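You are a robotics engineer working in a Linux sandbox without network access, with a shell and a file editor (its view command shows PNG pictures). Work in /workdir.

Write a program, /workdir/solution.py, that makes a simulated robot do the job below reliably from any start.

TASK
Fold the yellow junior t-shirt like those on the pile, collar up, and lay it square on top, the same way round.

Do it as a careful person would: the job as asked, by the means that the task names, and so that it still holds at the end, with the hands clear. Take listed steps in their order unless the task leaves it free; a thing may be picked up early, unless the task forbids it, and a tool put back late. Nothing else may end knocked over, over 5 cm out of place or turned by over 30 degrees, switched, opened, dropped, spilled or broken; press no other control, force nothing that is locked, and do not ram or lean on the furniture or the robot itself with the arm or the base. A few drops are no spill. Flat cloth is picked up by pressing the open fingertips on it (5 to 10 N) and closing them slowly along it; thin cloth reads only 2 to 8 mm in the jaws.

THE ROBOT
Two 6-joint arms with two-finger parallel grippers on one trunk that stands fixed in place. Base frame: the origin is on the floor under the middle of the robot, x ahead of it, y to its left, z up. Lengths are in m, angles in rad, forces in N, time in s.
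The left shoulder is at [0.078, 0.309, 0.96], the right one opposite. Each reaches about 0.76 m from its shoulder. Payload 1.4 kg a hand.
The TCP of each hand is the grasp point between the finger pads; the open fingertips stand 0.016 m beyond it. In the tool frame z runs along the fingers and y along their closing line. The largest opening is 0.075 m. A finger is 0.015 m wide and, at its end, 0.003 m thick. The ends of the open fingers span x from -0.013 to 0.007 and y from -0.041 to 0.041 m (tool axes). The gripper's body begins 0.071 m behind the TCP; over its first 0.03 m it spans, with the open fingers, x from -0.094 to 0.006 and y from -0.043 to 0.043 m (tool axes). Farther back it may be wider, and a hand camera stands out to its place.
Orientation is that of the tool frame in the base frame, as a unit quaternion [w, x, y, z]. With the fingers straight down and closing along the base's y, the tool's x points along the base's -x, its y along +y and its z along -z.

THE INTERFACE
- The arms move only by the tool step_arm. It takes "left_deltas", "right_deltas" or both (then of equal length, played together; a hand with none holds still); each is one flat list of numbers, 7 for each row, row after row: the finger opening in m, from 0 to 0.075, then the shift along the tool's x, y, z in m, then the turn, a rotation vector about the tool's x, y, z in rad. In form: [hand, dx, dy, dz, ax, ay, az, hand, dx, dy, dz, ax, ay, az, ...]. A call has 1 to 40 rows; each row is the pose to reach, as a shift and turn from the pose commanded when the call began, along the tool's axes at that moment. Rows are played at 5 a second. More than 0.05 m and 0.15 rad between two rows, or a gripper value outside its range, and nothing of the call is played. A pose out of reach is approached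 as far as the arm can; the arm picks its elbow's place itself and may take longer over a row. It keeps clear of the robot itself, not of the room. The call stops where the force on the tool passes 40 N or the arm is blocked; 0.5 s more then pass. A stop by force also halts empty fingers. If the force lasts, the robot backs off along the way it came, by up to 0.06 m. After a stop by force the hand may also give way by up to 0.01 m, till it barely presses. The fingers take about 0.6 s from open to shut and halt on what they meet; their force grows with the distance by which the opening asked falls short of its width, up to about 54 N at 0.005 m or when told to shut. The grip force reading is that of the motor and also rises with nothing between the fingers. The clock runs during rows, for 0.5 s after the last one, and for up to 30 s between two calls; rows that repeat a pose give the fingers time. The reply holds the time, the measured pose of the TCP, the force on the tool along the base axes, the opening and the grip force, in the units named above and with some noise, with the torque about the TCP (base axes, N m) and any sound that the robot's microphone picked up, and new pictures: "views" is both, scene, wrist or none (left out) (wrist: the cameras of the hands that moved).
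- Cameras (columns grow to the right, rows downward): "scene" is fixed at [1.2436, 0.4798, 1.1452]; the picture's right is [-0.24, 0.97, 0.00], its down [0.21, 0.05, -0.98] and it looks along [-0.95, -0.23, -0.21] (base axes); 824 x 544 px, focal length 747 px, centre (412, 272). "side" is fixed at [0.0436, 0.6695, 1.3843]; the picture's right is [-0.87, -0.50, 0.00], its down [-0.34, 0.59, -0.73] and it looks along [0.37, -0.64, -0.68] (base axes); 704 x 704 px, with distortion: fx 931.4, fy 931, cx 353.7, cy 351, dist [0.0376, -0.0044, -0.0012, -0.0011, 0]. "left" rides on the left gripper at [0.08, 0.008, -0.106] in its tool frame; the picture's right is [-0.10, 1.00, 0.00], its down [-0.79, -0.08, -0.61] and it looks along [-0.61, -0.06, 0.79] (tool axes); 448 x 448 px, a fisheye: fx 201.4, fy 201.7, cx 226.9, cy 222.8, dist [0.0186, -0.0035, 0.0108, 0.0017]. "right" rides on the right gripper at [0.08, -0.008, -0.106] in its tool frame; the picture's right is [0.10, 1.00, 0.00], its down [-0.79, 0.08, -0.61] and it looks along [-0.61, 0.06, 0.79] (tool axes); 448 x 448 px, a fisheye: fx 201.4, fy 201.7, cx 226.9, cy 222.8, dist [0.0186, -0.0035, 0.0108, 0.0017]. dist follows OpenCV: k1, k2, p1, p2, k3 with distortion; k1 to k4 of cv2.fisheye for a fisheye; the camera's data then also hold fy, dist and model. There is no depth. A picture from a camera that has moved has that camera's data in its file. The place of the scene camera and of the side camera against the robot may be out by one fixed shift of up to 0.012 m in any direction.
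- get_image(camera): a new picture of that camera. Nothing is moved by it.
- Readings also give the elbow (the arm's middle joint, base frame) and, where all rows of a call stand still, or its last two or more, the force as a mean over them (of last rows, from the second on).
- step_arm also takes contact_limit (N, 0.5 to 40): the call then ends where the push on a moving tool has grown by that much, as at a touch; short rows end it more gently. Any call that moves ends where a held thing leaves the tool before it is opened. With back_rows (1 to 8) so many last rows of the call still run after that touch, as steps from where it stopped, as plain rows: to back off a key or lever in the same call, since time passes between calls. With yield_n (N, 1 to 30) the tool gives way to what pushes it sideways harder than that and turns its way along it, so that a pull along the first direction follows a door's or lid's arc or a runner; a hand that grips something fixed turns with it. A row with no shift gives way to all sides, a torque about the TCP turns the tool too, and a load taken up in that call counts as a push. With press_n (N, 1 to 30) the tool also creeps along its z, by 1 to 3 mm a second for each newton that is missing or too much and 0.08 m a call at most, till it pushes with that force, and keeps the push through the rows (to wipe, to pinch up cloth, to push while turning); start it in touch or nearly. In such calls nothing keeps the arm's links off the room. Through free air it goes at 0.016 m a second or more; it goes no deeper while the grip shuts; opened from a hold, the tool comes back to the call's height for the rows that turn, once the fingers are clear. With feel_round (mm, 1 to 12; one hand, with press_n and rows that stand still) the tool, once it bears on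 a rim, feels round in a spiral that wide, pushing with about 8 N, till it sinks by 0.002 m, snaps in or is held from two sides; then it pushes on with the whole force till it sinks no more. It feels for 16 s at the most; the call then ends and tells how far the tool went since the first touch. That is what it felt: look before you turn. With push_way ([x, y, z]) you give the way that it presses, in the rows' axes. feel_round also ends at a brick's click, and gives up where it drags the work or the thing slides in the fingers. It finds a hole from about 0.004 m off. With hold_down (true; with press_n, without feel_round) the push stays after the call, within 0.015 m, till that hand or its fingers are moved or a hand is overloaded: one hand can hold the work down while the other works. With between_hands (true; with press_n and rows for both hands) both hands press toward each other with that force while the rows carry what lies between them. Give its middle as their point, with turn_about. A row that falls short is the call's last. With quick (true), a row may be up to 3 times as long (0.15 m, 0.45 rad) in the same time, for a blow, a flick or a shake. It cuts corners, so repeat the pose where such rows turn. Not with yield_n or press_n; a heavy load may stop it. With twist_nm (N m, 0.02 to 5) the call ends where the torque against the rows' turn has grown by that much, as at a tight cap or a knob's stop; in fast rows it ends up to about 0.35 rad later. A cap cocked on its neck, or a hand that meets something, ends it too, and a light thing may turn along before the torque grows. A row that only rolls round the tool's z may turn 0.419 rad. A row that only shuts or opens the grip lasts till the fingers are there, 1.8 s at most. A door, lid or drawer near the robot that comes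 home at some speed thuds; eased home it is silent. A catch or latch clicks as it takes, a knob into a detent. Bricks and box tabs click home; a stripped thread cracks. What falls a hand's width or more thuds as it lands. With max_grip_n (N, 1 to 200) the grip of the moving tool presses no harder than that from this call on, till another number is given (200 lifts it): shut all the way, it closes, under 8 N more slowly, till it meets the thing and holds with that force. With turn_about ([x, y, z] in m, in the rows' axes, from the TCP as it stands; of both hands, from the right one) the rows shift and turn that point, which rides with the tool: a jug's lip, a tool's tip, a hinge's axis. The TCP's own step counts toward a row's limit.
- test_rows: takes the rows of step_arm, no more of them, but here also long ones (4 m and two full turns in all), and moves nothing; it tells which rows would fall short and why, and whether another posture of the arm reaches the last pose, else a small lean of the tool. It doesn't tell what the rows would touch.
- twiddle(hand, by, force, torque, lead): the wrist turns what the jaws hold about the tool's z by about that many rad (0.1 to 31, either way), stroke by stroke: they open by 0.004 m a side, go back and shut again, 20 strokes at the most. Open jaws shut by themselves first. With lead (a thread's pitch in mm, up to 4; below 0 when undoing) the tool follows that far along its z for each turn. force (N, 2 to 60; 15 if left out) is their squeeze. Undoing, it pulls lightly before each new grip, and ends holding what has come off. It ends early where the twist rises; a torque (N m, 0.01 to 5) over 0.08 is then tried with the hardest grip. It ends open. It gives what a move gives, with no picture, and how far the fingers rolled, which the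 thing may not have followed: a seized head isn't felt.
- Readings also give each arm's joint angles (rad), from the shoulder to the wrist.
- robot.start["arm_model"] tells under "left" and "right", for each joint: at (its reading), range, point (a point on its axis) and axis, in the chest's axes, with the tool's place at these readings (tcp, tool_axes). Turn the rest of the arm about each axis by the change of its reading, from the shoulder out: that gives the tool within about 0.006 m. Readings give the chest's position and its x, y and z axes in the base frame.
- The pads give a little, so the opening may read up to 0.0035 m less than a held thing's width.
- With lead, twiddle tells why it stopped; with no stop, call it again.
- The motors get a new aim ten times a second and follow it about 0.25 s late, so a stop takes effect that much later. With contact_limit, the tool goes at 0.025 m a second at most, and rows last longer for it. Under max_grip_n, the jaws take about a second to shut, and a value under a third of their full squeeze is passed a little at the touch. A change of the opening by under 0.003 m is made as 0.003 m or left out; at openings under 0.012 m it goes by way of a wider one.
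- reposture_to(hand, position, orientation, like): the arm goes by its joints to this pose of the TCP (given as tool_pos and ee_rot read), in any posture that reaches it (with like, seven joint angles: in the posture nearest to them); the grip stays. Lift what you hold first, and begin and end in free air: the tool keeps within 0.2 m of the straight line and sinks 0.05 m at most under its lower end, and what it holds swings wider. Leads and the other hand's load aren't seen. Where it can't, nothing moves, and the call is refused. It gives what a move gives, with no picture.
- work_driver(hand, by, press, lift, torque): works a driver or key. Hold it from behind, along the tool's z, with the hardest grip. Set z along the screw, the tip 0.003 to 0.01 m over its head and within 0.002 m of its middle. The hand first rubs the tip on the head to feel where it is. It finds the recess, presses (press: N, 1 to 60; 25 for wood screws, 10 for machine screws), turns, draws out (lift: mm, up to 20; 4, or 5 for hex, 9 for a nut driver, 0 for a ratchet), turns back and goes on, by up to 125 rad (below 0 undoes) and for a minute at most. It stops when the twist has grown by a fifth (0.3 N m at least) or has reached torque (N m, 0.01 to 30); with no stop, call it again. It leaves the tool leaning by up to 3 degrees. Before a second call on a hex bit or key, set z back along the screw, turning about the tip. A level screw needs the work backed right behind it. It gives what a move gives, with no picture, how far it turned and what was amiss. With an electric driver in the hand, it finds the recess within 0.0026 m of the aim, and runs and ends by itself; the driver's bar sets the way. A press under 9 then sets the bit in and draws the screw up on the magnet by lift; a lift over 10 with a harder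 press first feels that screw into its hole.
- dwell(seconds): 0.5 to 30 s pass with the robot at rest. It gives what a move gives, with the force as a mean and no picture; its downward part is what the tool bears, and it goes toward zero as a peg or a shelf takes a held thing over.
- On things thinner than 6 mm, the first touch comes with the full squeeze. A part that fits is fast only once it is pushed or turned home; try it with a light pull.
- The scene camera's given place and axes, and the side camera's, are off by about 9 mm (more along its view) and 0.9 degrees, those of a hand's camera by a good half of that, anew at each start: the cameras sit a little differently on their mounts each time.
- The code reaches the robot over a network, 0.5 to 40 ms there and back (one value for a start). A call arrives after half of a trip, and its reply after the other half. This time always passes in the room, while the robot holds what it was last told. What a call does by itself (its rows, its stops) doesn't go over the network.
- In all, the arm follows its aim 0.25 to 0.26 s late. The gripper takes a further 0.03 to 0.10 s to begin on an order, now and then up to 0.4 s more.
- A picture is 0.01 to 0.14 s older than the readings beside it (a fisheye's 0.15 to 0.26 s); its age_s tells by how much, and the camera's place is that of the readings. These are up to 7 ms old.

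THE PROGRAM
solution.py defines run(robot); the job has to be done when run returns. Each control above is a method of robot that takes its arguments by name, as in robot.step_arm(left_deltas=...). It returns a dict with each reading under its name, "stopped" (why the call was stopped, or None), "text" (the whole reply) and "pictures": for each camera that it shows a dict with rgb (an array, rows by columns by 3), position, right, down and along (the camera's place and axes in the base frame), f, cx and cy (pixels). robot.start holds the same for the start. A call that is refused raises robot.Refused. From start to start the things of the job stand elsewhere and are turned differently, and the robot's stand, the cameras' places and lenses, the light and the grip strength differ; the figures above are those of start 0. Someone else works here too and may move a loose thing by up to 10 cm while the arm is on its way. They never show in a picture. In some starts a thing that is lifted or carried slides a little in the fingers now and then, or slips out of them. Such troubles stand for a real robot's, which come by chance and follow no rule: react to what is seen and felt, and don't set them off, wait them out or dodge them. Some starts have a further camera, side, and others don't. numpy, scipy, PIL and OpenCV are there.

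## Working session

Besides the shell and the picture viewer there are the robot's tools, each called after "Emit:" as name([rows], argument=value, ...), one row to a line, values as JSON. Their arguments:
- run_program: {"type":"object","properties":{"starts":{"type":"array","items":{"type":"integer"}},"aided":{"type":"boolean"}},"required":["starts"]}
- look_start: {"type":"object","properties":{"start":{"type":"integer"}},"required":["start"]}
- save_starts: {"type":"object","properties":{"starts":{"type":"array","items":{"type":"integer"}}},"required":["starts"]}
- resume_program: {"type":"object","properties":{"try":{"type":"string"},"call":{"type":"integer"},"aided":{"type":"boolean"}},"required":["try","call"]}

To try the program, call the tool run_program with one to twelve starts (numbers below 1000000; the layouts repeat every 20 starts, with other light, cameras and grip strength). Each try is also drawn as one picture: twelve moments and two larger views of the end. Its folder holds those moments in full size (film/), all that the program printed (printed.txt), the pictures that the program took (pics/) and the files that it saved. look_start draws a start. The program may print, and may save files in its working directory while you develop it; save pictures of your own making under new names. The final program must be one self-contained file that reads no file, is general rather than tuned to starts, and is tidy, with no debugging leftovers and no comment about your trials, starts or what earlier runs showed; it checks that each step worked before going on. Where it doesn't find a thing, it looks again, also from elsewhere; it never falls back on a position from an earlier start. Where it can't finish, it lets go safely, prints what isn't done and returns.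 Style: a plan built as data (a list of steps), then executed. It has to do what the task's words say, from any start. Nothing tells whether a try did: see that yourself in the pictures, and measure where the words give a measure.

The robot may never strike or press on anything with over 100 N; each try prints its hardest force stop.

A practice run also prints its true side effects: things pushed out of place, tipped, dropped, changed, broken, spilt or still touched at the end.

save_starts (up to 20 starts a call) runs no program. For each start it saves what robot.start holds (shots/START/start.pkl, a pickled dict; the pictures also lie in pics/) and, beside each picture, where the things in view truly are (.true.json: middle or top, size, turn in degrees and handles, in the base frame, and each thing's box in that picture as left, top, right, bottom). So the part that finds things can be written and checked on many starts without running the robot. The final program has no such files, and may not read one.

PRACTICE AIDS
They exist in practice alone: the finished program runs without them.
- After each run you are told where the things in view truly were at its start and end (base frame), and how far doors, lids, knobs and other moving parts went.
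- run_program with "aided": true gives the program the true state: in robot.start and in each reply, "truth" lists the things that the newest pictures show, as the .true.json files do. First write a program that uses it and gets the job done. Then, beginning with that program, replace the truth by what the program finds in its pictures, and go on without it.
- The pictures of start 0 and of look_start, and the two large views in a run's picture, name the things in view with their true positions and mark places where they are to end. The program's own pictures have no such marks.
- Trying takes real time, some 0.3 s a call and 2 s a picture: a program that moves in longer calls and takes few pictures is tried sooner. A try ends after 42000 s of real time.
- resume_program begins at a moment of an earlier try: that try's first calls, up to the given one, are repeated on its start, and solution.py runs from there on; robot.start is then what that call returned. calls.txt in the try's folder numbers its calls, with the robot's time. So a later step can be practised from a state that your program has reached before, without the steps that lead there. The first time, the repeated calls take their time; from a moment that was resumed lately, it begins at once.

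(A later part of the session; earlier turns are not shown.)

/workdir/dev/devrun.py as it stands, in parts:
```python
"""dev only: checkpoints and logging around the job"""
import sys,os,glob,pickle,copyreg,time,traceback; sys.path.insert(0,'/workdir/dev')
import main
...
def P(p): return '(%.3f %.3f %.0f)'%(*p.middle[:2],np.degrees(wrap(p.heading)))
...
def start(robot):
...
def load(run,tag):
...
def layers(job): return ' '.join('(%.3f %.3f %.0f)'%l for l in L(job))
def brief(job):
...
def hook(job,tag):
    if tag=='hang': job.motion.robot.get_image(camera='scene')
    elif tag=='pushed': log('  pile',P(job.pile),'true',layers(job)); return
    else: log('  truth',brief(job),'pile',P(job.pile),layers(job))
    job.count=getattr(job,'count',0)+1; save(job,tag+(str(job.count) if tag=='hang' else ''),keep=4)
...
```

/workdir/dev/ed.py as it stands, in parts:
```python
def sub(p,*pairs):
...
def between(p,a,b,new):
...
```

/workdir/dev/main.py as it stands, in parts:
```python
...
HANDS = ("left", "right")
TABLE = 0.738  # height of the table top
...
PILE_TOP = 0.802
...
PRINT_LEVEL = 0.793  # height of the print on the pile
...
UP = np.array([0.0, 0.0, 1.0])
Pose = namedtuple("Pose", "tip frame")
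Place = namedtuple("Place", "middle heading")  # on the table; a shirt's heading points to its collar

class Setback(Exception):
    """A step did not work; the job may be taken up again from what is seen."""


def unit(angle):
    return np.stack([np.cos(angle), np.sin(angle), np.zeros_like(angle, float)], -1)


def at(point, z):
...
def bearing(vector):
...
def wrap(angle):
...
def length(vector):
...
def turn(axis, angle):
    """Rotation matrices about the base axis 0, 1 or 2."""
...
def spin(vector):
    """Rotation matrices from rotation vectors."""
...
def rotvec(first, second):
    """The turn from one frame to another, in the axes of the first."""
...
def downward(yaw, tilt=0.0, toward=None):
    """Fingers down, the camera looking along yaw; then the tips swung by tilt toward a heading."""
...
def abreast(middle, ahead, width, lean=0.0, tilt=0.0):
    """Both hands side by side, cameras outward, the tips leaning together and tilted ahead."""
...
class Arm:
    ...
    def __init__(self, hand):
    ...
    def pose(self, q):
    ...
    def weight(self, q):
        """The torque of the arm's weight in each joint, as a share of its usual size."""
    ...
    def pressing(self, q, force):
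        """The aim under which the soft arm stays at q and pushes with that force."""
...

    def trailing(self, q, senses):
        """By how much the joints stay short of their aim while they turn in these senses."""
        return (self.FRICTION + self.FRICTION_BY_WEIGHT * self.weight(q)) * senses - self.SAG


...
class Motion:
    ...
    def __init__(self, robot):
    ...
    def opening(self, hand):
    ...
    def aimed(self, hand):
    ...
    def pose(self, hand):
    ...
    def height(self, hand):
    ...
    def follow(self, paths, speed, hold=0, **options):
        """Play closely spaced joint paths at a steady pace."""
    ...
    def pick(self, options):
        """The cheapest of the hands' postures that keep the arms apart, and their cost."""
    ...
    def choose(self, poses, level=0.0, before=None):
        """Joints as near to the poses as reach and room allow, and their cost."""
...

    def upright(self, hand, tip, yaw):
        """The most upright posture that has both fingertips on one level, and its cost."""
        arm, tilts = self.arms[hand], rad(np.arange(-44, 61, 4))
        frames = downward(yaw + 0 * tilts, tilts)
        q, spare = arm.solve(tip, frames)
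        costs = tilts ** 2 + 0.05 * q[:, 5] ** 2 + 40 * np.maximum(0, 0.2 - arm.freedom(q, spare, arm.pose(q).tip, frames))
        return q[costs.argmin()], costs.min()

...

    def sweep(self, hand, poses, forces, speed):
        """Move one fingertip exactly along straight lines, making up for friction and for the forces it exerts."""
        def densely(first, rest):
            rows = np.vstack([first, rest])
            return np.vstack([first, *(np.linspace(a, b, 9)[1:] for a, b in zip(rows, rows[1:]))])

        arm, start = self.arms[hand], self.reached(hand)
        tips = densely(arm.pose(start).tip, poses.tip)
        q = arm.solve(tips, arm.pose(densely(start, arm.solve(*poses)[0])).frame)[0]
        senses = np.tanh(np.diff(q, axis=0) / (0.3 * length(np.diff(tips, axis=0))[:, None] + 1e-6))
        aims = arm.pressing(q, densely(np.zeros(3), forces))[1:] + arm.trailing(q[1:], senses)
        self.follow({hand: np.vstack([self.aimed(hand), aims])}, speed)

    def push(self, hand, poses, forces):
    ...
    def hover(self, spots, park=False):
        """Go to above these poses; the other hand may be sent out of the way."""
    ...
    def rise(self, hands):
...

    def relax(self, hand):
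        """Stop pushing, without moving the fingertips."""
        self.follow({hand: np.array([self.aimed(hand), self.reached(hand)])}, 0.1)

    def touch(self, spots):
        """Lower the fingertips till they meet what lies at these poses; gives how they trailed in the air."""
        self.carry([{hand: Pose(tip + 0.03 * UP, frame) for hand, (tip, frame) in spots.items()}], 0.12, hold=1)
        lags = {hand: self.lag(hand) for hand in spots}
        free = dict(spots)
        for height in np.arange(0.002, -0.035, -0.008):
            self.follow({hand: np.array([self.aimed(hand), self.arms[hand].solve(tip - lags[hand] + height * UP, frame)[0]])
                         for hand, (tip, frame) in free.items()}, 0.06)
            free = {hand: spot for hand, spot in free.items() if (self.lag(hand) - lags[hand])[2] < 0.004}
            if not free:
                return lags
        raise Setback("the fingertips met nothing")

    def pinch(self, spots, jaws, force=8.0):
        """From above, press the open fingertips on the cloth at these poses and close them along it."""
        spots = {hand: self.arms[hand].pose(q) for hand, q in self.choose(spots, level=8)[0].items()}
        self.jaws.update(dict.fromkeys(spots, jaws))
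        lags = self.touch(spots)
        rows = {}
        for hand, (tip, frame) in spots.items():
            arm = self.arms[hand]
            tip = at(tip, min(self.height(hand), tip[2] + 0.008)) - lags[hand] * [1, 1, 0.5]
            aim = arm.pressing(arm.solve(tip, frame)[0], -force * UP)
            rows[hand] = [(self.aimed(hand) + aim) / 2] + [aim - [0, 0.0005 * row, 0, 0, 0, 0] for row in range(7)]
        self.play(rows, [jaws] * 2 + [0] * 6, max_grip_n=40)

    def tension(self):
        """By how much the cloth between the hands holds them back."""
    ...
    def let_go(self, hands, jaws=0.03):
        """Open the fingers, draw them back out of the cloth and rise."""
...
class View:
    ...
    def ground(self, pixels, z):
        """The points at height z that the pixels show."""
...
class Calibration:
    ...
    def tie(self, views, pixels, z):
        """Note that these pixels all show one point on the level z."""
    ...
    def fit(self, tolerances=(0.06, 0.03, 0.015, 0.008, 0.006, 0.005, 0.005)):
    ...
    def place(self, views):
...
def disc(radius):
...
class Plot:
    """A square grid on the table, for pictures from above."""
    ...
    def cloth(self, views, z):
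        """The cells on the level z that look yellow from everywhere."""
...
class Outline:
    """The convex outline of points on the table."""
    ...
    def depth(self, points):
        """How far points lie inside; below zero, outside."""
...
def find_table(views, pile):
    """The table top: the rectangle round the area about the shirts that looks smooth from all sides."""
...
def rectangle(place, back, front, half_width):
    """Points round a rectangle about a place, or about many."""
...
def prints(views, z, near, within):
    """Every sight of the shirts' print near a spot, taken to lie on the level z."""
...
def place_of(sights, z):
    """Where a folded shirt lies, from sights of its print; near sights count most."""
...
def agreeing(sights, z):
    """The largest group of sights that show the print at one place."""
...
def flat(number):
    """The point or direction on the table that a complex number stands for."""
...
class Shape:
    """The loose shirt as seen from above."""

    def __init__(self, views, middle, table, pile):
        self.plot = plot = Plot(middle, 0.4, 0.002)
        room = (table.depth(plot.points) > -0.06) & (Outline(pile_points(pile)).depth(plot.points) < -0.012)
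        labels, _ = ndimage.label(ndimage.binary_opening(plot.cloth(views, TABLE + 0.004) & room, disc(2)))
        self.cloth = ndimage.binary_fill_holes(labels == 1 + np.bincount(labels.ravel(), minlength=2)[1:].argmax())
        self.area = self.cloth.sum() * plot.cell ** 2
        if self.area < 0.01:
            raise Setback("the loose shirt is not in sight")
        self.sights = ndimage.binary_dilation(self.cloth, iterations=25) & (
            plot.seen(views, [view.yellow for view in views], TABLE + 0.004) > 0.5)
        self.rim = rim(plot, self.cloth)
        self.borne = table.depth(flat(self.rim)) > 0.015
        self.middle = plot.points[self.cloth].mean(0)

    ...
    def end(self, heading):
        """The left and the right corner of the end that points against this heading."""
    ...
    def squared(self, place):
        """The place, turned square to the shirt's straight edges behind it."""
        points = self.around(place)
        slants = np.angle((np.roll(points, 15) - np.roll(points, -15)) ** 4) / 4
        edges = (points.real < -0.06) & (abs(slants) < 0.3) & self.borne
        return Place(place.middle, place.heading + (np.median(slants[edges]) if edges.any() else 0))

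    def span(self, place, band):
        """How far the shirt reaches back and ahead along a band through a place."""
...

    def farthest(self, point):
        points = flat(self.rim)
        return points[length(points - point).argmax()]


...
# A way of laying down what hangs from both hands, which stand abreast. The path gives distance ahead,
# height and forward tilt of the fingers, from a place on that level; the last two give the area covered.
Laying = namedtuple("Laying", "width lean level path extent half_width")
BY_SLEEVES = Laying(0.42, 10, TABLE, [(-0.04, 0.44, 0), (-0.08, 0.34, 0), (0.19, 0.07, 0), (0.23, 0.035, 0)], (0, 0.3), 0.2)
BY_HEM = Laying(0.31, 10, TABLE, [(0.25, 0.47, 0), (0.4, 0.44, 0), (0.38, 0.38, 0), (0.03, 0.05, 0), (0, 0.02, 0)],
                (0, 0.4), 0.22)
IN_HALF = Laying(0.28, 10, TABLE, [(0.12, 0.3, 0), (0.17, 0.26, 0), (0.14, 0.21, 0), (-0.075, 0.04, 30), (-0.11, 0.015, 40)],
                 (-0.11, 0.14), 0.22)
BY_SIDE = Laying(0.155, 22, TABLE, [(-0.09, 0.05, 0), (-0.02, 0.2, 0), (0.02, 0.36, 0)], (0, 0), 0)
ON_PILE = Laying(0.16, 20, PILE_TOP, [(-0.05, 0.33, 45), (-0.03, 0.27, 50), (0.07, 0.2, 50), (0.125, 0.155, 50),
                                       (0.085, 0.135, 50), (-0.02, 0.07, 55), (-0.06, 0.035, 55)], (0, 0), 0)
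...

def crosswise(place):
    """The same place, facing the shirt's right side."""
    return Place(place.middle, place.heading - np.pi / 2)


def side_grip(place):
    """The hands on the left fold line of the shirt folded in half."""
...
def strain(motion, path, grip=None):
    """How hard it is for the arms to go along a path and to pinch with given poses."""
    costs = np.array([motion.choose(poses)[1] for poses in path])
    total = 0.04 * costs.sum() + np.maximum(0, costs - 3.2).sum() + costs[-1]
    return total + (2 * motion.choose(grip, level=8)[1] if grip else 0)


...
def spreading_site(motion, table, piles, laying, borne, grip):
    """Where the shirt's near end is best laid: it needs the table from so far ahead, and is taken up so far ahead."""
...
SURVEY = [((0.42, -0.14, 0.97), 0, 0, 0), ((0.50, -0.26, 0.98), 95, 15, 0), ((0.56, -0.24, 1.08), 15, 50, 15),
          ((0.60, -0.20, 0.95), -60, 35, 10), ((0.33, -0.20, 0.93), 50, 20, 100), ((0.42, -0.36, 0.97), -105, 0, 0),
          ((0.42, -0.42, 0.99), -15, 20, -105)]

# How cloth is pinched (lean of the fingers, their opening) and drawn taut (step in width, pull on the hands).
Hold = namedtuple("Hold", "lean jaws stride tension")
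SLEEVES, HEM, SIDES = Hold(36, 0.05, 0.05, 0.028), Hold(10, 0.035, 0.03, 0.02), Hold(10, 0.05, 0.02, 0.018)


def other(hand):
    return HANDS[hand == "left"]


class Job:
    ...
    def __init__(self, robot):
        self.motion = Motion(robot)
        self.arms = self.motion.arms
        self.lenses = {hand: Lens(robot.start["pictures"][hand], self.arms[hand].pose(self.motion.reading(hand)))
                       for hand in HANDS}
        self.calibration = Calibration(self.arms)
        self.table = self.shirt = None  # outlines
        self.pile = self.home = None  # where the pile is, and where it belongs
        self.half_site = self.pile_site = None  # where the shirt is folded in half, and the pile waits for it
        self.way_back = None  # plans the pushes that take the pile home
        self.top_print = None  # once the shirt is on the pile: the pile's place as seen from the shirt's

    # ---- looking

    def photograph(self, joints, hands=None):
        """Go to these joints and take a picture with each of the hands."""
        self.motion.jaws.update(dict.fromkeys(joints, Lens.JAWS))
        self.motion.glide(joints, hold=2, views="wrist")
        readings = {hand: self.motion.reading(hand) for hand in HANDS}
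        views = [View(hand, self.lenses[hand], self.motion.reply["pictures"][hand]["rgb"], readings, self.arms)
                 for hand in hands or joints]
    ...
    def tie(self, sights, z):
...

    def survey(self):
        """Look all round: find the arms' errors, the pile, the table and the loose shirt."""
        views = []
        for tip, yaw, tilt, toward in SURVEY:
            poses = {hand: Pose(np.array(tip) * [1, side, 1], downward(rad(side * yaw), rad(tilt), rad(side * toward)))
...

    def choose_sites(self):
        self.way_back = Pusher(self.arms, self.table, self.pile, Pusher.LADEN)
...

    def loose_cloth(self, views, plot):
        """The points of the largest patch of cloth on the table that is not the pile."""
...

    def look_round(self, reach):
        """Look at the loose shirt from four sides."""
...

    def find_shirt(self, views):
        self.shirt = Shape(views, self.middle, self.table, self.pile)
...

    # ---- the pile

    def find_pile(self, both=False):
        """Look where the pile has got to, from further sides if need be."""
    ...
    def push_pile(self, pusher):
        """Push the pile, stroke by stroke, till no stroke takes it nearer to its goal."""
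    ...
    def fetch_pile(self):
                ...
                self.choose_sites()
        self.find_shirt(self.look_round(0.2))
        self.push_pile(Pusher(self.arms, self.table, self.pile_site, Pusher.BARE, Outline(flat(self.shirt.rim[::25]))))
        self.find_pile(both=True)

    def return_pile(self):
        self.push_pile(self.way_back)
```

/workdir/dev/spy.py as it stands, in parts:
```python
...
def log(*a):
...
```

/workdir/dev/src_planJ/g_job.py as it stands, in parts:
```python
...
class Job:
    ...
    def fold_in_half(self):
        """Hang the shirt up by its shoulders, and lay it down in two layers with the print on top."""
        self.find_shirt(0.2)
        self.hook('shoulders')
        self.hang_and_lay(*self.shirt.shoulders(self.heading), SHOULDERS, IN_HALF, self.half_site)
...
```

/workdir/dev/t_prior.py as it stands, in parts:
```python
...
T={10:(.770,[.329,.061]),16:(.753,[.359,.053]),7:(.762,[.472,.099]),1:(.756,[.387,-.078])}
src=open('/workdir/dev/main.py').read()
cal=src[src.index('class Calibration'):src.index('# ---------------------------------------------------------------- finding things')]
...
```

```bash
cd /workdir && cp -r src dev/src_070
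cat > /tmp/e.py <<'EOF'
import sys; sys.path.insert(0,'/workdir/dev')
from ed import *
sub('a_head.py','''class Setback(Exception):
    """A step did not work; the job may be taken up again from what is seen."""
''','''class Setback(Exception):
    """A step did not work and has to be done again."""


class Crumpled(Setback):
    """The shirt has to be opened out anew."""
''')
between('b_arm.py','    def upright(','    def sweep(','''    def carry(self, waypoints, speed=0.15, exact=False, **options):
        """Move the fingertips along straight lines through waypoints, each a pose for each hand."""
        last = {hand: self.pose(hand) for hand in waypoints[0]}
        chosen = [{hand: self.aimed(hand) for hand in last}]
        for goal in waypoints:
            shifts = {hand: goal[hand].tip - last[hand].tip for hand in last}
            turns = {hand: rotvec(last[hand].frame, goal[hand].frame) for hand in last}
            count = int(max(length(shifts[hand]) / 0.03 + length(turns[hand]) / 0.25 for hand in last)) + 1
            for share in np.arange(1, count + 1) / count:
                poses = {hand: Pose(tip + share * shifts[hand], frame @ spin(share * turns[hand]))
                         for hand, (tip, frame) in last.items()}
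                chosen.append(self.choose(poses, before=chosen[-1])[0])
            last = goal
        paths = {hand: np.array([q[hand] for q in chosen]) for hand in last}
        self.follow({hand: q + exact * self.arms[hand].trailing(q) for hand, q in paths.items()}, speed, **options)

''')
sub('b_arm.py','''    def trailing(self, q, senses):
        """By how much the joints stay short of their aim while they turn in these senses."""
        return (self.FRICTION + self.FRICTION_BY_WEIGHT * self.weight(q)) * senses - self.SAG
''','''    def trailing(self, path):
        """By how much the joints stay short of their aim along a path, from its second posture on."""
        senses = np.tanh(np.diff(path, axis=0) / (0.3 * length(np.diff(self.pose(path).tip, axis=0))[:, None] + 1e-6))
        return np.vstack([np.zeros(6), (self.FRICTION + self.FRICTION_BY_WEIGHT * self.weight(path[1:])) * senses - self.SAG])
''','''        senses = np.tanh(np.diff(q, axis=0) / (0.3 * length(np.diff(tips, axis=0))[:, None] + 1e-6))
        aims = arm.pressing(q, densely(np.zeros(3), forces))[1:] + arm.trailing(q[1:], senses)
        self.follow({hand: np.vstack([self.aimed(hand), aims])}, speed)
''','''        aims = arm.pressing(q, densely(np.zeros(3), forces)) + arm.trailing(q)
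        self.follow({hand: np.vstack([self.aimed(hand), aims[1:]])}, speed)
''')
between('b_arm.py','    def relax(','    def touch(','')
sub('b_arm.py','''    def pinch(self, spots, jaws, force=8.0):
        """From above, press the open fingertips on the cloth at these poses and close them along it."""
        spots = {hand: self.arms[hand].pose(q) for hand, q in self.choose(spots, level=8)[0].items()}
        self.jaws.update(dict.fromkeys(spots, jaws))
''','''    def levelled(self, spots):
        """Poses near these in which both fingertips of each hand are on one level, and their cost."""
        options, twists = {}, rad([0, -20, 20, -40, 40])
        for hand, (tip, frame) in spots.items():
            q, costs = zip(*(self.options(hand, Pose(tip, turn(2, twist) @ frame), 12) for twist in twists))
            options[hand] = np.concatenate(q), (costs + 1.5 * twists[:, None] ** 2).ravel()
        joints, cost = self.pick(options)
        return {hand: self.arms[hand].pose(q) for hand, q in joints.items()}, cost

    def pinch(self, spots, jaws, force=8.0):
        """Press the open fingertips on the cloth at these poses and close them along it."""
        self.jaws.update(dict.fromkeys(spots, jaws))
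        self.hover(spots)
''')
sub('d_find.py','''    def farthest(self, point):
        points = flat(self.rim)
        return points[length(points - point).argmax()]
''','''    def covers(self, place, back, front, half_width):
        """The share that the shirt covers of a rectangle about a place, as far as that is on the table."""
        inside = Outline(rectangle(place, back, front, half_width)).depth(self.plot.points) > 0
        return self.cloth[inside & (self.table.depth(self.plot.points) > 0.015)].mean()

    def outermost(self, heading):
        points = flat(self.rim)
        return points[(points @ unit(heading)).argmax()]

    def farthest(self, point):
        points = flat(self.rim)
        return points[length(points - point).argmax()]
''','''        self.borne = table.depth(flat(self.rim)) > 0.015
''','','''        self.plot = plot = Plot(middle, 0.4, 0.002)
''','''        self.table = table
        self.plot = plot = Plot(middle, 0.4, 0.002)
''','& self.borne','& (self.table.depth(flat(self.rim)) > 0.015)')
between('f_site.py','ON_PILE = ','def crosswise','''ON_PILE = Laying(0.16, 20, PILE_TOP, [(-0.04, 0.34, 45), ((-0.015, 0.025), 0.265, 50), ((0.07, 0.09), (0.205, 0.215), 50),
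                                      ((0.122, 0.135), (0.16, 0.175), 50), (0.085, (0.135, 0.15), 50), (-0.03, 0.07, 55),
                                      (-0.07, 0.035, 55)], (0, 0), 0)


def waypoints(laying, place):
    path = []
    for aheads, heights, tilt in laying.path:
        poses = abreast(at(place.middle, laying.level), place.heading, laying.width, rad(laying.lean), rad(tilt))
        path.append({hand: Pose(tip + ahead * unit(place.heading) + height * UP, frame) for (hand, (tip, frame)), ahead, height
                     in zip(poses.items(), np.broadcast_to(aheads, 2), np.broadcast_to(heights, 2))})
    return path


''')
sub('f_site.py','''# height and forward tilt of the fingers, from a place on that level; the last two give the area covered.''','''# height (each for both hands, or for the left and the right) and forward tilt of the fingers, from a
# place on that level; the last two give the area covered.''','2 * motion.choose(grip, level=8)[1] if grip','2 * motion.choose(grip, level=12)[1] if grip')
EOF
python3 /tmp/e.py; python3 - <<'EOF'
import sys; sys.path.insert(0,'/workdir/dev')
from ed import *
between('g_job.py','# How cloth is pinched','def other','''# How cloth is pinched (lean of the fingers, their opening) and drawn taut (step in width, pull on the hands).
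Hold = namedtuple("Hold", "lean jaws stride tension")
SLEEVES, HEM, SIDES = Hold(36, 0.05, 0.05, 0.028), Hold(10, 0.035, 0.03, 0.02), Hold(10, 0.05, 0.02, 0.018)
ANY_CLOTH, FOUR_LAYERS = 0.0009, 0.0042  # the least that the shut jaws read


''')
between('g_job.py','        self.table = self.shirt = None','    # ---- looking','''        self.table = self.shirt = None  # outlines
        self.middle, self.heading = None, 0.0  # where the loose shirt lies
        self.pile = self.home = None  # where the pile is, and where it belongs
        self.half_site = self.pile_site = None  # where the shirt is folded in half, and the pile waits for it
        self.way_back = None  # plans the pushes that take the pile home
        self.top_print = None  # once the shirt is on the pile: the pile's place as seen from the shirt's
        self.failures = 0  # how often the present step has failed

''')
between('g_job.py','    def survey(self):','    def choose_sites','''    def look_everywhere(self):
        views = []
        for tip, yaw, tilt, toward in SURVEY:
            poses = {hand: Pose(np.array(tip) * [1, side, 1] + 0.03 * self.failures * UP,
                                downward(rad(side * yaw + 10 * self.failures), rad(tilt), rad(side * toward)))
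                     for hand, side in zip(HANDS, (-1, 1))}
            views += self.photograph(self.motion.choose(poses)[0])
        self.calibration.fit()
        return views

    def survey(self):
        """Look all round: find the arms' errors, the pile, the table and the loose shirt."""
        views = self.look_everywhere()
        sights = agreeing(prints(views, PRINT_LEVEL, (0.4, 0), 1.0), PRINT_LEVEL)
        if not sights:
            raise Setback("the pile is not in sight")
        self.tie(sights, PRINT_LEVEL)
        self.pile = place_of(sights, PRINT_LEVEL)
        self.table = find_table(views, self.pile.middle)
        self.middle = Shape(views, Plot(self.pile.middle, 0.7, 0.004), self.table, self.pile).middle
        self.find_pile(both=True)
        self.choose_sites()

''')
between('g_job.py','    def loose_cloth','    def look_round','')
between('g_job.py','    def find_shirt(','    # ---- the pile','''    def find_shirt(self, reach, z=None):
        """Find the loose shirt's outline; if its print shows on the level z, give the place that it tells."""
        views = self.look_round(reach)
        sights = agreeing(prints(views, z, self.middle, 0.18), z) if z else []
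        sights = [sight for sight in sights if length(at(sight.view.ground(sight.flag, z), 0) - self.pile.middle) > 0.12]
        if sights:
            self.tie(sights, z)
        try:
            self.shirt = Shape(views, Plot(self.middle, 0.4, 0.002), self.table, self.pile)
        except Setback:
            self.middle = Shape(self.look_everywhere(), Plot(self.middle, 0.8, 0.004), self.table, self.pile).middle
            raise
        self.middle = self.shirt.middle
        return self.shirt.squared(place_of(sights, z)) if sights else None

    # ---- the shirt

    def take(self, spots, jaws, least=ANY_CLOTH):
        """Pinch the cloth at a spot for each hand."""
        spots, cost = self.motion.levelled(spots)
        self.log('   take cost %.2f' % cost)
        if cost > 6:
            raise Setback("the hands cannot reach the shirt")
        self.motion.pinch(spots, jaws)
        self.log('   took', [self.motion.opening(hand) for hand in HANDS])
        if min(self.motion.opening(hand) for hand in spots) < least:
            raise Setback("a hand got too little cloth")

    def carry(self, path, **options):
        """Move the cloth that the hands hold."""
        try:
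            self.motion.carry(path, **options)
        except Setback as setback:
            raise Crumpled(setback) from setback
        if min(self.motion.opening(hand) for hand in path[0]) < ANY_CLOTH:
            raise Crumpled("the cloth slipped out of a hand")

    def hang_and_lay(self, left, right, hold, laying, site):
        """Pinch the cloth at two spots, lift it, draw it taut by feel, and lay it down."""
        width = length(left - right)
        spots = abreast(at((left + right) / 2, TABLE), bearing(left - right) - np.pi / 2, width, rad(hold.lean))
        self.take(spots, hold.jaws)
        path = [{hand: Pose(tip + height * UP, frame) for hand, (tip, frame) in spots.items()} for height in (0.02, 0.14)]
        while width < 0.56:
            self.carry(path + waypoints(laying._replace(width=width), site)[:1])
            excess = self.motion.tension() - hold.tension
            self.log('   width %.3f tension %.3f' % (width, excess + hold.tension))
            if excess > -0.008:
                width -= np.clip(excess / 0.6, -0.02, 0.04)
                break
            path, width = [], width + hold.stride
        self.hook('hang')
        self.carry(waypoints(laying._replace(width=width), site))
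        self.motion.let_go(HANDS)
        self.laid(laying, site)

    def laid(self, laying, site):
        self.middle, self.heading = site.middle + np.mean(laying.extent) * unit(site.heading), site.heading

    def open_site(self):
        return spreading_site(self.motion, self.table, [self.pile], BY_SLEEVES, -0.02, 0.02)

    def open_out(self):
        """Hang the shirt up by its sleeves, and lay it down with the hem toward the robot."""
        seen = self.find_shirt(0.12 if self.shirt is None else 0.2, TABLE + 0.008 if self.shirt else None)
        self.hook('heap')
        inset, cuff = 0.011 + 0.006 * self.failures, self.shirt.cuff()
        if seen and self.shirt.area > 0.05:
            spots = [self.shirt.outermost(seen.heading + way) - 2 * inset * unit(seen.heading + way) for way in (1.4, -1.4)]
        else:
            corner, along, inward = cuff or (self.shirt.farthest(self.middle), 0, 0)
            far = self.shirt.farthest(corner)
            way = (corner - far) / length(corner - far)
            spots = corner + (0.03 * along + 0.017 * inward if cuff else -inset * way), far + inset * way
        self.hang_and_lay(*sorted(spots, key=lambda spot: -spot[1]), SLEEVES, BY_SLEEVES, self.open_site())

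    def spread(self):
        """Hang the shirt up by its hem, and lay it out flat with the collar away from the robot."""
        site = spreading_site(self.motion, self.table, [self.pile, self.pile_site], BY_HEM, 0.08, 0.19)
        self.find_shirt(0.18)
        self.hook('hem')
        left, right = self.shirt.end(self.heading)
        across = (left - right) / length(left - right)
        inward, inset = np.cross(across, UP), 0.02 + 0.006 * self.failures
        self.hang_and_lay(left + inset * (inward - across), right + inset * (inward + across), HEM, BY_HEM, site)

    def find_print(self, reach, z):
        seen = self.find_shirt(reach, z)
        self.hook('print')
        if not seen:
            raise Crumpled("the print does not show")
        return seen

    def fold_in_half(self):
        """Lift the shirt by the line across its middle, and lay it down with the collar half on top."""
        middle, heading = seen = self.find_print(0.2, TABLE + 0.005)
        line = crosswise(Place(middle - 0.12 * unit(heading), heading))
        edges = np.array(self.shirt.span(line, 0.02))
        self.log('   flat', seen, edges, self.shirt.covers(seen, -0.26, 0.055, 0.135), self.shirt.area)
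        if self.shirt.covers(seen, -0.26, 0.055, 0.135) < 0.98 - 0.02 * self.failures or np.ptp(edges) > 0.37:
            raise Crumpled("the shirt does not lie flat")
        self.hang_and_lay(*(line.middle + edge * unit(line.heading) for edge in edges + [0.022, -0.022]),
                          SIDES, IN_HALF, self.half_site)

    def fold_onto_pile(self):
        """Lift the shirt by one fold line, so that this side falls behind, and lay it on the pile over the other."""
        self.find_pile(both=True)
        seen = self.find_print(0.17, TABLE + 0.015)
        back, front = self.shirt.span(seen, 0.08)
        self.log('   half', seen, back, front, self.shirt.span(seen, 0.2), self.shirt.covers(seen, back + 0.012, 0.05, 0.135))
        if not 0.195 < np.ptp(self.shirt.span(seen, 0.2)) < 0.26 or self.shirt.covers(seen, back + 0.012, 0.05, 0.135) < 0.96:
            raise Crumpled("the shirt is not folded in half")
        behind = 0.095 - 0.005 * self.failures
        held = Place(seen.middle + (back + behind) * unit(seen.heading), seen.heading)
        goal = Place(self.pile.middle + (behind - (front - back) / 2 + 0.008) * unit(self.pile.heading), self.pile.heading)
        path = waypoints(ON_PILE, crosswise(goal))
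        self.take(side_grip(held), 0.07, FOUR_LAYERS - 0.0004 * self.failures)
        self.carry(waypoints(BY_SIDE, crosswise(held)) + path[:1])
        self.hook('hang')
        self.carry(path[1:], speed=0.11, exact=True)
        self.motion.let_go(HANDS, 0.025)
        self.middle, self.top_print = self.pile.middle, (np.zeros(3), 0.0)

    def inspect(self):
        """Look how the folded shirt lies on the pile."""
        z = PILE_TOP + 0.025
        sights = agreeing(prints(self.look_round(0.15), z, self.middle, 0.1), z)
        self.hook('laid')
        if not sights:
            raise Setback("the print does not show")
        seen = place_of(sights, z)
        self.top_print = (self.pile.middle - seen.middle) @ turn(2, seen.heading), wrap(self.pile.heading - seen.heading)
        self.log('   top print', self.top_print)

    def free_hands(self):
        """Lay down what the hands still hold, let go and rise."""
        shut = [hand for hand in HANDS if self.motion.jaws[hand] == 0]
        holding = [hand for hand in shut if self.motion.opening(hand) >= ANY_CLOTH]
        if any(self.motion.height(hand) > TABLE + 0.11 for hand in holding):
            site, width = self.open_site(), length(self.motion.pose("left").tip - self.motion.pose("right").tip)
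            self.motion.rise(HANDS)
            self.motion.carry(waypoints(BY_SLEEVES._replace(width=width), site))
            self.laid(BY_SLEEVES, site)
        if shut:
            self.motion.let_go(shut)
        self.motion.rise(HANDS)

''')
sub('g_job.py','''        self.find_shirt(self.look_round(0.2))
''','''        self.find_shirt(0.2)
''','''[::25]))))
        self.find_pile(both=True)
''','''[::25]))))
''','''        self.push_pile(self.way_back)
''','''        if self.home:
            self.push_pile(self.way_back)
''')
sub('d_find.py','''    def __init__(self, views, middle, table, pile):
        self.table = table
        self.plot = plot = Plot(middle, 0.4, 0.002)
''','''    def __init__(self, views, plot, table, pile):
        self.plot, self.table = plot, table
''','& room, disc(2)))','& room, disc(round(0.004 / plot.cell))))')
open('/workdir/src/h_plan.py','w').write('''# ---------------------------------------------------------------- the plan

Step = namedtuple("Step", "name action tries")
PLAN = [
    Step("find the pile and the loose shirt", Job.survey, 3),
    Step("open the shirt out", Job.open_out, 4),
    Step("spread the shirt flat", Job.spread, 4),
    Step("slide the pile to where both hands reach it", Job.fetch_pile, 3),
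    Step("fold the shirt in half", Job.fold_in_half, 4),
    Step("fold its sides under and lay it on the pile", Job.fold_onto_pile, 4),
    Step("check the folded shirt", Job.inspect, 2),
    Step("slide the pile back to its place", Job.return_pile, 3),
]
ANEW, TIDY_UP = 1, len(PLAN) - 1  # the steps to go on with when the shirt is crumpled, and when a step is given up


def run(robot):
    job = Job(robot)
    execute(job)  # DEV


def execute(job, number=0):  # DEV
    robot = job.motion.robot  # DEV
    failures, undone = dict.fromkeys(PLAN, 0), []
    number = 0
    while number < len(PLAN):
        step = PLAN[number]
        job.failures = failures[step]
        job.log('>>', step.action.__name__)
        try:
            step.action(job)
            number += 1
        except (Setback, robot.Refused) as setback:
            print(f"Could not {step.name}: {setback}")
            job.log('>> SETBACK', repr(setback))
            job.hook('setback')
            failures[step] += 1
            if failures[step] == step.tries:
                undone += PLAN[number:max(TIDY_UP, number + 1)]
                number = max(TIDY_UP, number + 1)
            elif isinstance(setback, Crumpled):
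                number = ANEW
            try:
                job.free_hands()
            except (Setback, robot.Refused) as trouble:
                print(f"Could not lay the shirt down: {trouble}")
    print("Not done: " + "; ".join(step.name for step in undone) if undone else "The shirt lies folded on the pile.")
''')
EOF
cat > dev/build.py <<'EOF'
"""join src/*.py into dev/main.py (with dev hooks) and dev/final.py (without)"""
import glob,re
s='\n\n'.join(open(f).read() for f in sorted(glob.glob('/workdir/src/*.py')))
open('/workdir/dev/main.py','w').write(s.replace("    number = 0\n    while number","    while number"))
s=s.replace('  # DEV\n\n\ndef execute','  # DEV\ndef execute')
s=''.join(l for l in s.splitlines(True) if not re.search(r'# DEV|(self|job)\.(log|hook)\(',l))
s=re.sub(r'(class \w+:\n)\n',r'\1',s)
open('/workdir/dev/final.py','w').write(s)
EOF
python3 dev/build.py; python3 - <<'EOF'
import re
s=open('/workdir/dev/devrun.py').read()
s+='''
def go(job,first=0):
    job.__dict__.setdefault('failures',0)
    try: execute(job,first); log('>> done')
    except Exception as e: log('>> CRASH',repr(e),traceback.format_exc()[-900:])
    log('  final',brief(job),layers(job))
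'''
s=s.replace("elif tag=='pushed':","elif tag=='setback': job.motion.robot.get_image(camera='scene'); return\n    elif tag=='pushed':")
open('/workdir/dev/devrun.py','w').write(s)
EOF
cat > /tmp/pr.py <<'EOF'
import sys; sys.path.insert(0,'/workdir/dev')
from devrun import *
for s in (16,10,13,7,3,14):
    job,_=load(f'069_start{s}','print'); V=job.calibration.views[-4:]; job.look_round=lambda r:V; job.failures=0
    seen=job.find_shirt(.2,TABLE+.005); line=crosswise(Place(seen.middle-.12*unit(seen.heading),seen.heading))
    print(s,P(seen),np.array(job.shirt.span(line,.02)),round(job.shirt.covers(seen,-.26,.055,.135),3),round(job.shirt.area,3))
    job,_=load(f'069_start{s}','heap'); V=job.calibration.views[-4:]; job.look_round=lambda r:V; job.failures=0; job.shirt=None; job.hook=lambda t:0; job.open_site=lambda:0
    def hl(l,r,hold,*a):
        sp,c=job.motion.levelled(abreast(at((l+r)/2,TABLE),bearing(l-r)-np.pi/2,length(l-r),rad(36))); print('    ',l,r,round(c,2),[(round(float(np.degrees(np.arccos(-p.frame[2,2])))),round(float(p.frame[2,1]),2)) for p in sp.values()])
    job.hang_and_lay=hl; job.open_out()
EOF
python3 /tmp/pr.py; python3 -m pyflakes dev/final.py 2>&1 | head; tail -32 dev/final.py
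```

```text
16 (0.566 0.165 0) [-0.154  0.164] 1.0 0.126
     [0.36  0.045 0.   ] [ 0.468 -0.107  0.   ] 0.01 [(36, 0.0), (36, 0.03)]
10 (0.562 0.055 3) [-0.155  0.162] 1.0 0.127
     [0.345 0.046 0.   ] [ 0.396 -0.131  0.   ] 0.0 [(36, -0.0), (36, -0.0)]
13 (0.549 0.199 -17) [-0.159  0.158] 1.0 0.12
     [0.532 0.237 0.   ] [0.548 0.047 0.   ] 0.08 [(36, 0.0), (47, -0.05)]
7 (0.565 0.150 -1) [-0.155  0.166] 1.0 0.123
     [0.489 0.091 0.   ] [ 0.629 -0.034  0.   ] 2.14 [(36, -0.0), (45, -0.33)]
3 (0.568 0.073 -0) [-0.157  0.17 ] 1.0 0.129
     [ 0.541 -0.085  0.   ] [ 0.641 -0.245  0.   ] 1.41 [(36, -0.0), (16, -0.15)]
14 (0.568 0.085 -0) [-0.147  0.166] 1.0 0.126
     [ 0.241 -0.125  0.   ] [ 0.336 -0.291  0.   ] 0.48 [(5, -0.07), (32, 0.03)]
python3.13: No module named pyflakes
    Step("slide the pile to where both hands reach it", Job.fetch_pile, 3),
    Step("fold the shirt in half", Job.fold_in_half, 4),
    Step("fold its sides under and lay it on the pile", Job.fold_onto_pile, 4),
    Step("check the folded shirt", Job.inspect, 2),
    Step("slide the pile back to its place", Job.return_pile, 3),
]
ANEW, TIDY_UP = 1, len(PLAN) - 1  # the steps to go on with when the shirt is crumpled, and when a step is given up


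def run(robot):
    job = Job(robot)
    failures, undone = dict.fromkeys(PLAN, 0), []
    number = 0
    while number < len(PLAN):
        step = PLAN[number]
        job.failures = failures[step]
        try:
            step.action(job)
            number += 1
        except (Setback, robot.Refused) as setback:
            print(f"Could not {step.name}: {setback}")
            failures[step] += 1
            if failures[step] == step.tries:
                undone += PLAN[number:max(TIDY_UP, number + 1)]
                number = max(TIDY_UP, number + 1)
            elif isinstance(setback, Crumpled):
                number = ANEW
            try:
                job.free_hands()
            except (Setback, robot.Refused) as trouble:
                print(f"Could not lay the shirt down: {trouble}")
    print("Not done: " + "; ".join(step.name for step in undone) if undone else "The shirt lies folded on the pile.")
```

```bash
cd /workdir
cat > solution.py <<'EOF'
import sys; sys.path.insert(0,'/workdir/dev')
from devrun import *
def run(robot):
    job,_=start(robot)
    go(job)
EOF
```

```text
(no output)
```

Emit:
run_program(starts=[101,102,105,108,109,111,112,113,115,117], aided=true)

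```text
start 101: the program ran to its end; ended at 361 s after 113 calls; force stops 0; side effects: none; picture: runs/071_start101/film.png
truly, at the start (base frame, m): yellow junior t-shirt middle [0.387, -0.19, 0.77], its own corners (two of the hem, then the upper outer ends) [[0.351, -0.183, 0.742], [0.386, -0.215, 0.742], [0.403, -0.28, 0.741], [0.408, -0.097, 0.741]], the middle of its top edge [0.452, -0.192, 0.741], 21% lying open; folded yellow t-shirt middle [0.47, -0.466, 0.792], turned -83.0 degrees; folded yellow t-shirt middle [0.471, -0.461, 0.771], turned -82.0 degrees; folded yellow t-shirt middle [0.478, -0.468, 0.75], turned -85.0 degrees
truly, at the end (base frame, m): yellow junior t-shirt middle [0.439, -0.464, 0.818], its own corners (two of the hem, then the upper outer ends) [[0.491, -0.446, 0.818], [0.487, -0.461, 0.806], [0.451, -0.458, 0.804], [0.495, -0.491, 0.826]], the middle of its top edge [0.567, -0.464, 0.804], 31% lying open; folded yellow t-shirt middle [0.449, -0.461, 0.792], turned -88.0 degrees; folded yellow t-shirt middle [0.466, -0.471, 0.771], turned -85.0 degrees; folded yellow t-shirt middle [0.465, -0.469, 0.75], turned -86.0 degrees; junior price sign middle [0.85, -0.62, 0.805], turned -90.0 degrees
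The shirt lies folded on the pile.

start 102: the program ran to its end; ended at 313 s after 96 calls; force stops 0; side effects: none; picture: runs/071_start102/film.png
truly, at the start (base frame, m): yellow junior t-shirt middle [0.389, 0.029, 0.77], its own corners (two of the hem, then the upper outer ends) [[0.353, 0.024, 0.742], [0.397, 0.006, 0.742], [0.436, -0.049, 0.741], [0.376, 0.124, 0.741]], the middle of its top edge [0.451, 0.051, 0.741], 20% lying open; folded yellow t-shirt middle [0.436, -0.319, 0.792], turned -114.0 degrees; folded yellow t-shirt middle [0.433, -0.317, 0.771], turned -113.0 degrees; folded yellow t-shirt middle [0.436, -0.323, 0.75], turned -115.0 degrees
truly, at the end (base frame, m): yellow junior t-shirt middle [0.442, -0.323, 0.816], its own corners (two of the hem, then the upper outer ends) [[0.519, -0.307, 0.806], [0.486, -0.43, 0.804], [0.47, -0.351, 0.803], [0.459, -0.342, 0.811]], the middle of its top edge [0.558, -0.365, 0.801], 33% lying open; folded yellow t-shirt middle [0.445, -0.32, 0.792], turned -116.0 degrees; folded yellow t-shirt middle [0.462, -0.333, 0.771], turned -106.0 degrees; folded yellow t-shirt middle [0.465, -0.333, 0.75], turned -108.0 degrees
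The shirt lies folded on the pile.

start 105: the program ran to its end; ended at 279 s after 85 calls; force stops 0; side effects: none; picture: runs/071_start105/film.png
truly, at the start (base frame, m): yellow junior t-shirt middle [0.426, -0.106, 0.77], its own corners (two of the hem, then the upper outer ends) [[0.39, -0.107, 0.742], [0.432, -0.129, 0.742], [0.464, -0.189, 0.741], [0.423, -0.01, 0.741]], the middle of its top edge [0.49, -0.091, 0.741], 21% lying open; folded yellow t-shirt middle [0.467, -0.351, 0.792], turned -78.0 degrees; folded yellow t-shirt middle [0.467, -0.347, 0.771], turned -77.0 degrees; folded yellow t-shirt middle [0.475, -0.35, 0.75], turned -80.0 degrees
truly, at the end (base frame, m): yellow junior t-shirt middle [0.454, -0.365, 0.816], its own corners (two of the hem, then the upper outer ends) [[0.54, -0.316, 0.804], [0.537, -0.37, 0.804], [0.467, -0.353, 0.803], [0.497, -0.387, 0.823]], the middle of its top edge [0.567, -0.339, 0.805], 30% lying open; folded yellow t-shirt middle [0.461, -0.36, 0.792], turned -76.0 degrees; folded yellow t-shirt middle [0.473, -0.364, 0.771], turned -71.0 degrees; folded yellow t-shirt middle [0.475, -0.359, 0.75], turned -68.0 degrees
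The shirt lies folded on the pile.

start 108: the program ran to its end; ended at 481 s after 148 calls; force stops 0; side effects: none; picture: runs/071_start108/film.png
truly, at the start (base frame, m): yellow junior t-shirt middle [0.572, -0.162, 0.77], its own corners (two of the hem, then the upper outer ends) [[0.536, -0.16, 0.742], [0.575, -0.186, 0.742], [0.602, -0.248, 0.741], [0.578, -0.066, 0.741]], the middle of its top edge [0.637, -0.153, 0.741], 21% lying open; folded yellow t-shirt middle [0.553, -0.465, 0.792], turned -115.0 degrees; folded yellow t-shirt middle [0.55, -0.461, 0.771], turned -114.0 degrees; folded yellow t-shirt middle [0.553, -0.468, 0.75], turned -117.0 degrees
truly, at the end (base frame, m): yellow junior t-shirt middle [0.548, -0.468, 0.817], its own corners (two of the hem, then the upper outer ends) [[0.639, -0.478, 0.807], [0.61, -0.516, 0.806], [0.572, -0.475, 0.809], [0.551, -0.5, 0.816]], the middle of its top edge [0.657, -0.515, 0.806], 30% lying open; folded yellow t-shirt middle [0.552, -0.467, 0.792], turned -117.0 degrees; folded yellow t-shirt middle [0.561, -0.481, 0.771], turned -112.0 degrees; folded yellow t-shirt middle [0.561, -0.475, 0.75], turned -107.0 degrees
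The shirt lies folded on the pile.

start 109: the program ran to its end; ended at 299 s after 99 calls; force stops 0; side effects: none; picture: runs/071_start109/film.png
truly, at the start (base frame, m): yellow junior t-shirt middle [0.399, -0.022, 0.77], its own corners (two of the hem, then the upper outer ends) [[0.367, -0.041, 0.742], [0.415, -0.041, 0.742], [0.471, -0.079, 0.741], [0.352, 0.061, 0.741]], the middle of its top edge [0.449, 0.019, 0.741], 21% lying open; folded yellow t-shirt middle [0.393, -0.268, 0.792], turned -77.0 degrees; folded yellow t-shirt middle [0.393, -0.265, 0.771], turned -76.0 degrees; folded yellow t-shirt middle [0.4, -0.268, 0.75], turned -78.0 degrees
truly, at the end (base frame, m): yellow junior t-shirt middle [0.389, -0.265, 0.817], its own corners (two of the hem, then the upper outer ends) [[0.462, -0.214, 0.808], [0.458, -0.264, 0.805], [0.407, -0.265, 0.803], [0.427, -0.286, 0.824]], the middle of its top edge [0.511, -0.26, 0.804], 30% lying open; folded yellow t-shirt middle [0.4, -0.265, 0.792], turned -83.0 degrees; folded yellow t-shirt middle [0.404, -0.261, 0.771], turned -82.0 degrees; folded yellow t-shirt middle [0.405, -0.261, 0.75], turned -81.0 degrees
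The shirt lies folded on the pile.

start 111: the program ran to its end; ended at 456 s after 138 calls; force stops 0; side effects: none; picture: runs/071_start111/film.png
truly, at the start (base frame, m): yellow junior t-shirt middle [0.518, -0.159, 0.77], its own corners (two of the hem, then the upper outer ends) [[0.483, -0.168, 0.742], [0.528, -0.18, 0.742], [0.573, -0.231, 0.741], [0.493, -0.066, 0.741]], the middle of its top edge [0.577, -0.13, 0.741], 21% lying open; folded yellow t-shirt middle [0.543, -0.444, 0.792], turned -59.0 degrees; folded yellow t-shirt middle [0.541, -0.449, 0.771], turned -58.0 degrees; folded yellow t-shirt middle [0.549, -0.45, 0.75], turned -61.0 degrees
truly, at the end (base frame, m): yellow junior t-shirt middle [0.542, -0.456, 0.817], its own corners (two of the hem, then the upper outer ends) [[0.609, -0.403, 0.804], [0.623, -0.452, 0.804], [0.558, -0.439, 0.803], [0.593, -0.476, 0.822]], the middle of its top edge [0.644, -0.415, 0.821], 28% lying open; folded yellow t-shirt middle [0.549, -0.449, 0.792], turned -67.0 degrees; folded yellow t-shirt middle [0.575, -0.456, 0.771], turned -66.0 degrees; folded yellow t-shirt middle [0.557, -0.437, 0.75], turned -55.0 degrees; junior price sign middle [0.95, -0.57, 0.805], turned -90.0 degrees
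The shirt lies folded on the pile.

start 112: the program ran to its end; ended at 381 s after 114 calls; force stops 0; side effects: none; picture: runs/071_start112/film.png
truly, at the start (base frame, m): yellow junior t-shirt middle [0.428, -0.197, 0.77], its own corners (two of the hem, then the upper outer ends) [[0.393, -0.207, 0.742], [0.438, -0.22, 0.742], [0.482, -0.271, 0.741], [0.405, -0.105, 0.741]], the middle of its top edge [0.487, -0.17, 0.741], 21% lying open; folded yellow t-shirt middle [0.477, -0.478, 0.792], turned -86.0 degrees; folded yellow t-shirt middle [0.478, -0.475, 0.771], turned -85.0 degrees; folded yellow t-shirt middle [0.484, -0.482, 0.75], turned -88.0 degrees
truly, at the end (base frame, m): yellow junior t-shirt middle [0.439, -0.482, 0.817], its own corners (two of the hem, then the upper outer ends) [[0.511, -0.452, 0.808], [0.5, -0.499, 0.804], [0.447, -0.492, 0.803], [0.475, -0.508, 0.822]], the middle of its top edge [0.557, -0.49, 0.804], 30% lying open; folded yellow t-shirt middle [0.458, -0.48, 0.792], turned -90.0 degrees; folded yellow t-shirt middle [0.464, -0.482, 0.771], turned -89.0 degrees; folded yellow t-shirt middle [0.465, -0.481, 0.75], turned -89.0 degrees
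The shirt lies folded on the pile.

start 113: the program ran to its end; ended at 335 s after 104 calls; force stops 0; side effects: none; picture: runs/071_start113/film.png
truly, at the start (base frame, m): yellow junior t-shirt middle [0.534, 0.145, 0.77], its own corners (two of the hem, then the upper outer ends) [[0.498, 0.152, 0.742], [0.533, 0.12, 0.742], [0.55, 0.055, 0.741], [0.555, 0.238, 0.741]], the middle of its top edge [0.599, 0.142, 0.741], 20% lying open; folded yellow t-shirt middle [0.504, -0.154, 0.792], turned -104.0 degrees; folded yellow t-shirt middle [0.502, -0.159, 0.771], turned -103.0 degrees; folded yellow t-shirt middle [0.507, -0.164, 0.75], turned -105.0 degrees
truly, at the end (base frame, m): yellow junior t-shirt middle [0.498, -0.147, 0.818], its own corners (two of the hem, then the upper outer ends) [[0.598, -0.136, 0.804], [0.569, -0.151, 0.804], [0.523, -0.162, 0.803], [0.52, -0.195, 0.818]], the middle of its top edge [0.606, -0.182, 0.804], 26% lying open; folded yellow t-shirt middle [0.514, -0.154, 0.792], turned -104.0 degrees; folded yellow t-shirt middle [0.533, -0.167, 0.771], turned -101.0 degrees; folded yellow t-shirt middle [0.539, -0.166, 0.75], turned -100.0 degrees
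The shirt lies folded on the pile.

start 115: the program ran to its end; ended at 321 s after 100 calls; force stops 0; side effects: none; picture: runs/071_start115/film.png
truly, at the start (base frame, m): yellow junior t-shirt middle [0.314, -0.119, 0.77], its own corners (two of the hem, then the upper outer ends) [[0.279, -0.129, 0.742], [0.324, -0.14, 0.742], [0.37, -0.191, 0.741], [0.289, -0.026, 0.741]], the middle of its top edge [0.372, -0.09, 0.741], 21% lying open; folded yellow t-shirt middle [0.392, -0.386, 0.792], turned -58.0 degrees; folded yellow t-shirt middle [0.39, -0.391, 0.771], turned -57.0 degrees; folded yellow t-shirt middle [0.399, -0.392, 0.75], turned -59.0 degrees
truly, at the end (base frame, m): yellow junior t-shirt middle [0.397, -0.397, 0.816], its own corners (two of the hem, then the upper outer ends) [[0.459, -0.332, 0.806], [0.463, -0.364, 0.804], [0.417, -0.386, 0.803], [0.428, -0.417, 0.818]], the middle of its top edge [0.502, -0.338, 0.805], 30% lying open; folded yellow t-shirt middle [0.406, -0.393, 0.792], turned -61.0 degrees; folded yellow t-shirt middle [0.405, -0.398, 0.771], turned -60.0 degrees; folded yellow t-shirt middle [0.407, -0.399, 0.75], turned -61.0 degrees
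The shirt lies folded on the pile.

start 117: the program ran to its end; ended at 297 s after 94 calls; force stops 0; side effects: none; picture: runs/071_start117/film.png
truly, at the start (base frame, m): yellow junior t-shirt middle [0.344, -0.024, 0.77], its own corners (two of the hem, then the upper outer ends) [[0.308, -0.023, 0.742], [0.348, -0.048, 0.742], [0.375, -0.11, 0.741], [0.349, 0.071, 0.741]], the middle of its top edge [0.409, -0.015, 0.741], 21% lying open; folded yellow t-shirt middle [0.467, -0.224, 0.792], turned -75.0 degrees; folded yellow t-shirt middle [0.466, -0.223, 0.771], turned -73.0 degrees; folded yellow t-shirt middle [0.474, -0.225, 0.75], turned -76.0 degrees
truly, at the end (base frame, m): yellow junior t-shirt middle [0.453, -0.225, 0.815], its own corners (two of the hem, then the upper outer ends) [[0.547, -0.184, 0.804], [0.521, -0.233, 0.804], [0.443, -0.231, 0.805], [0.503, -0.251, 0.816]], the middle of its top edge [0.568, -0.219, 0.804], 30% lying open; folded yellow t-shirt middle [0.465, -0.22, 0.792], turned -82.0 degrees; folded yellow t-shirt middle [0.479, -0.22, 0.771], turned -79.0 degrees; folded yellow t-shirt middle [0.48, -0.219, 0.75], turned -76.0 degrees
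The shirt lies folded on the pile.
```

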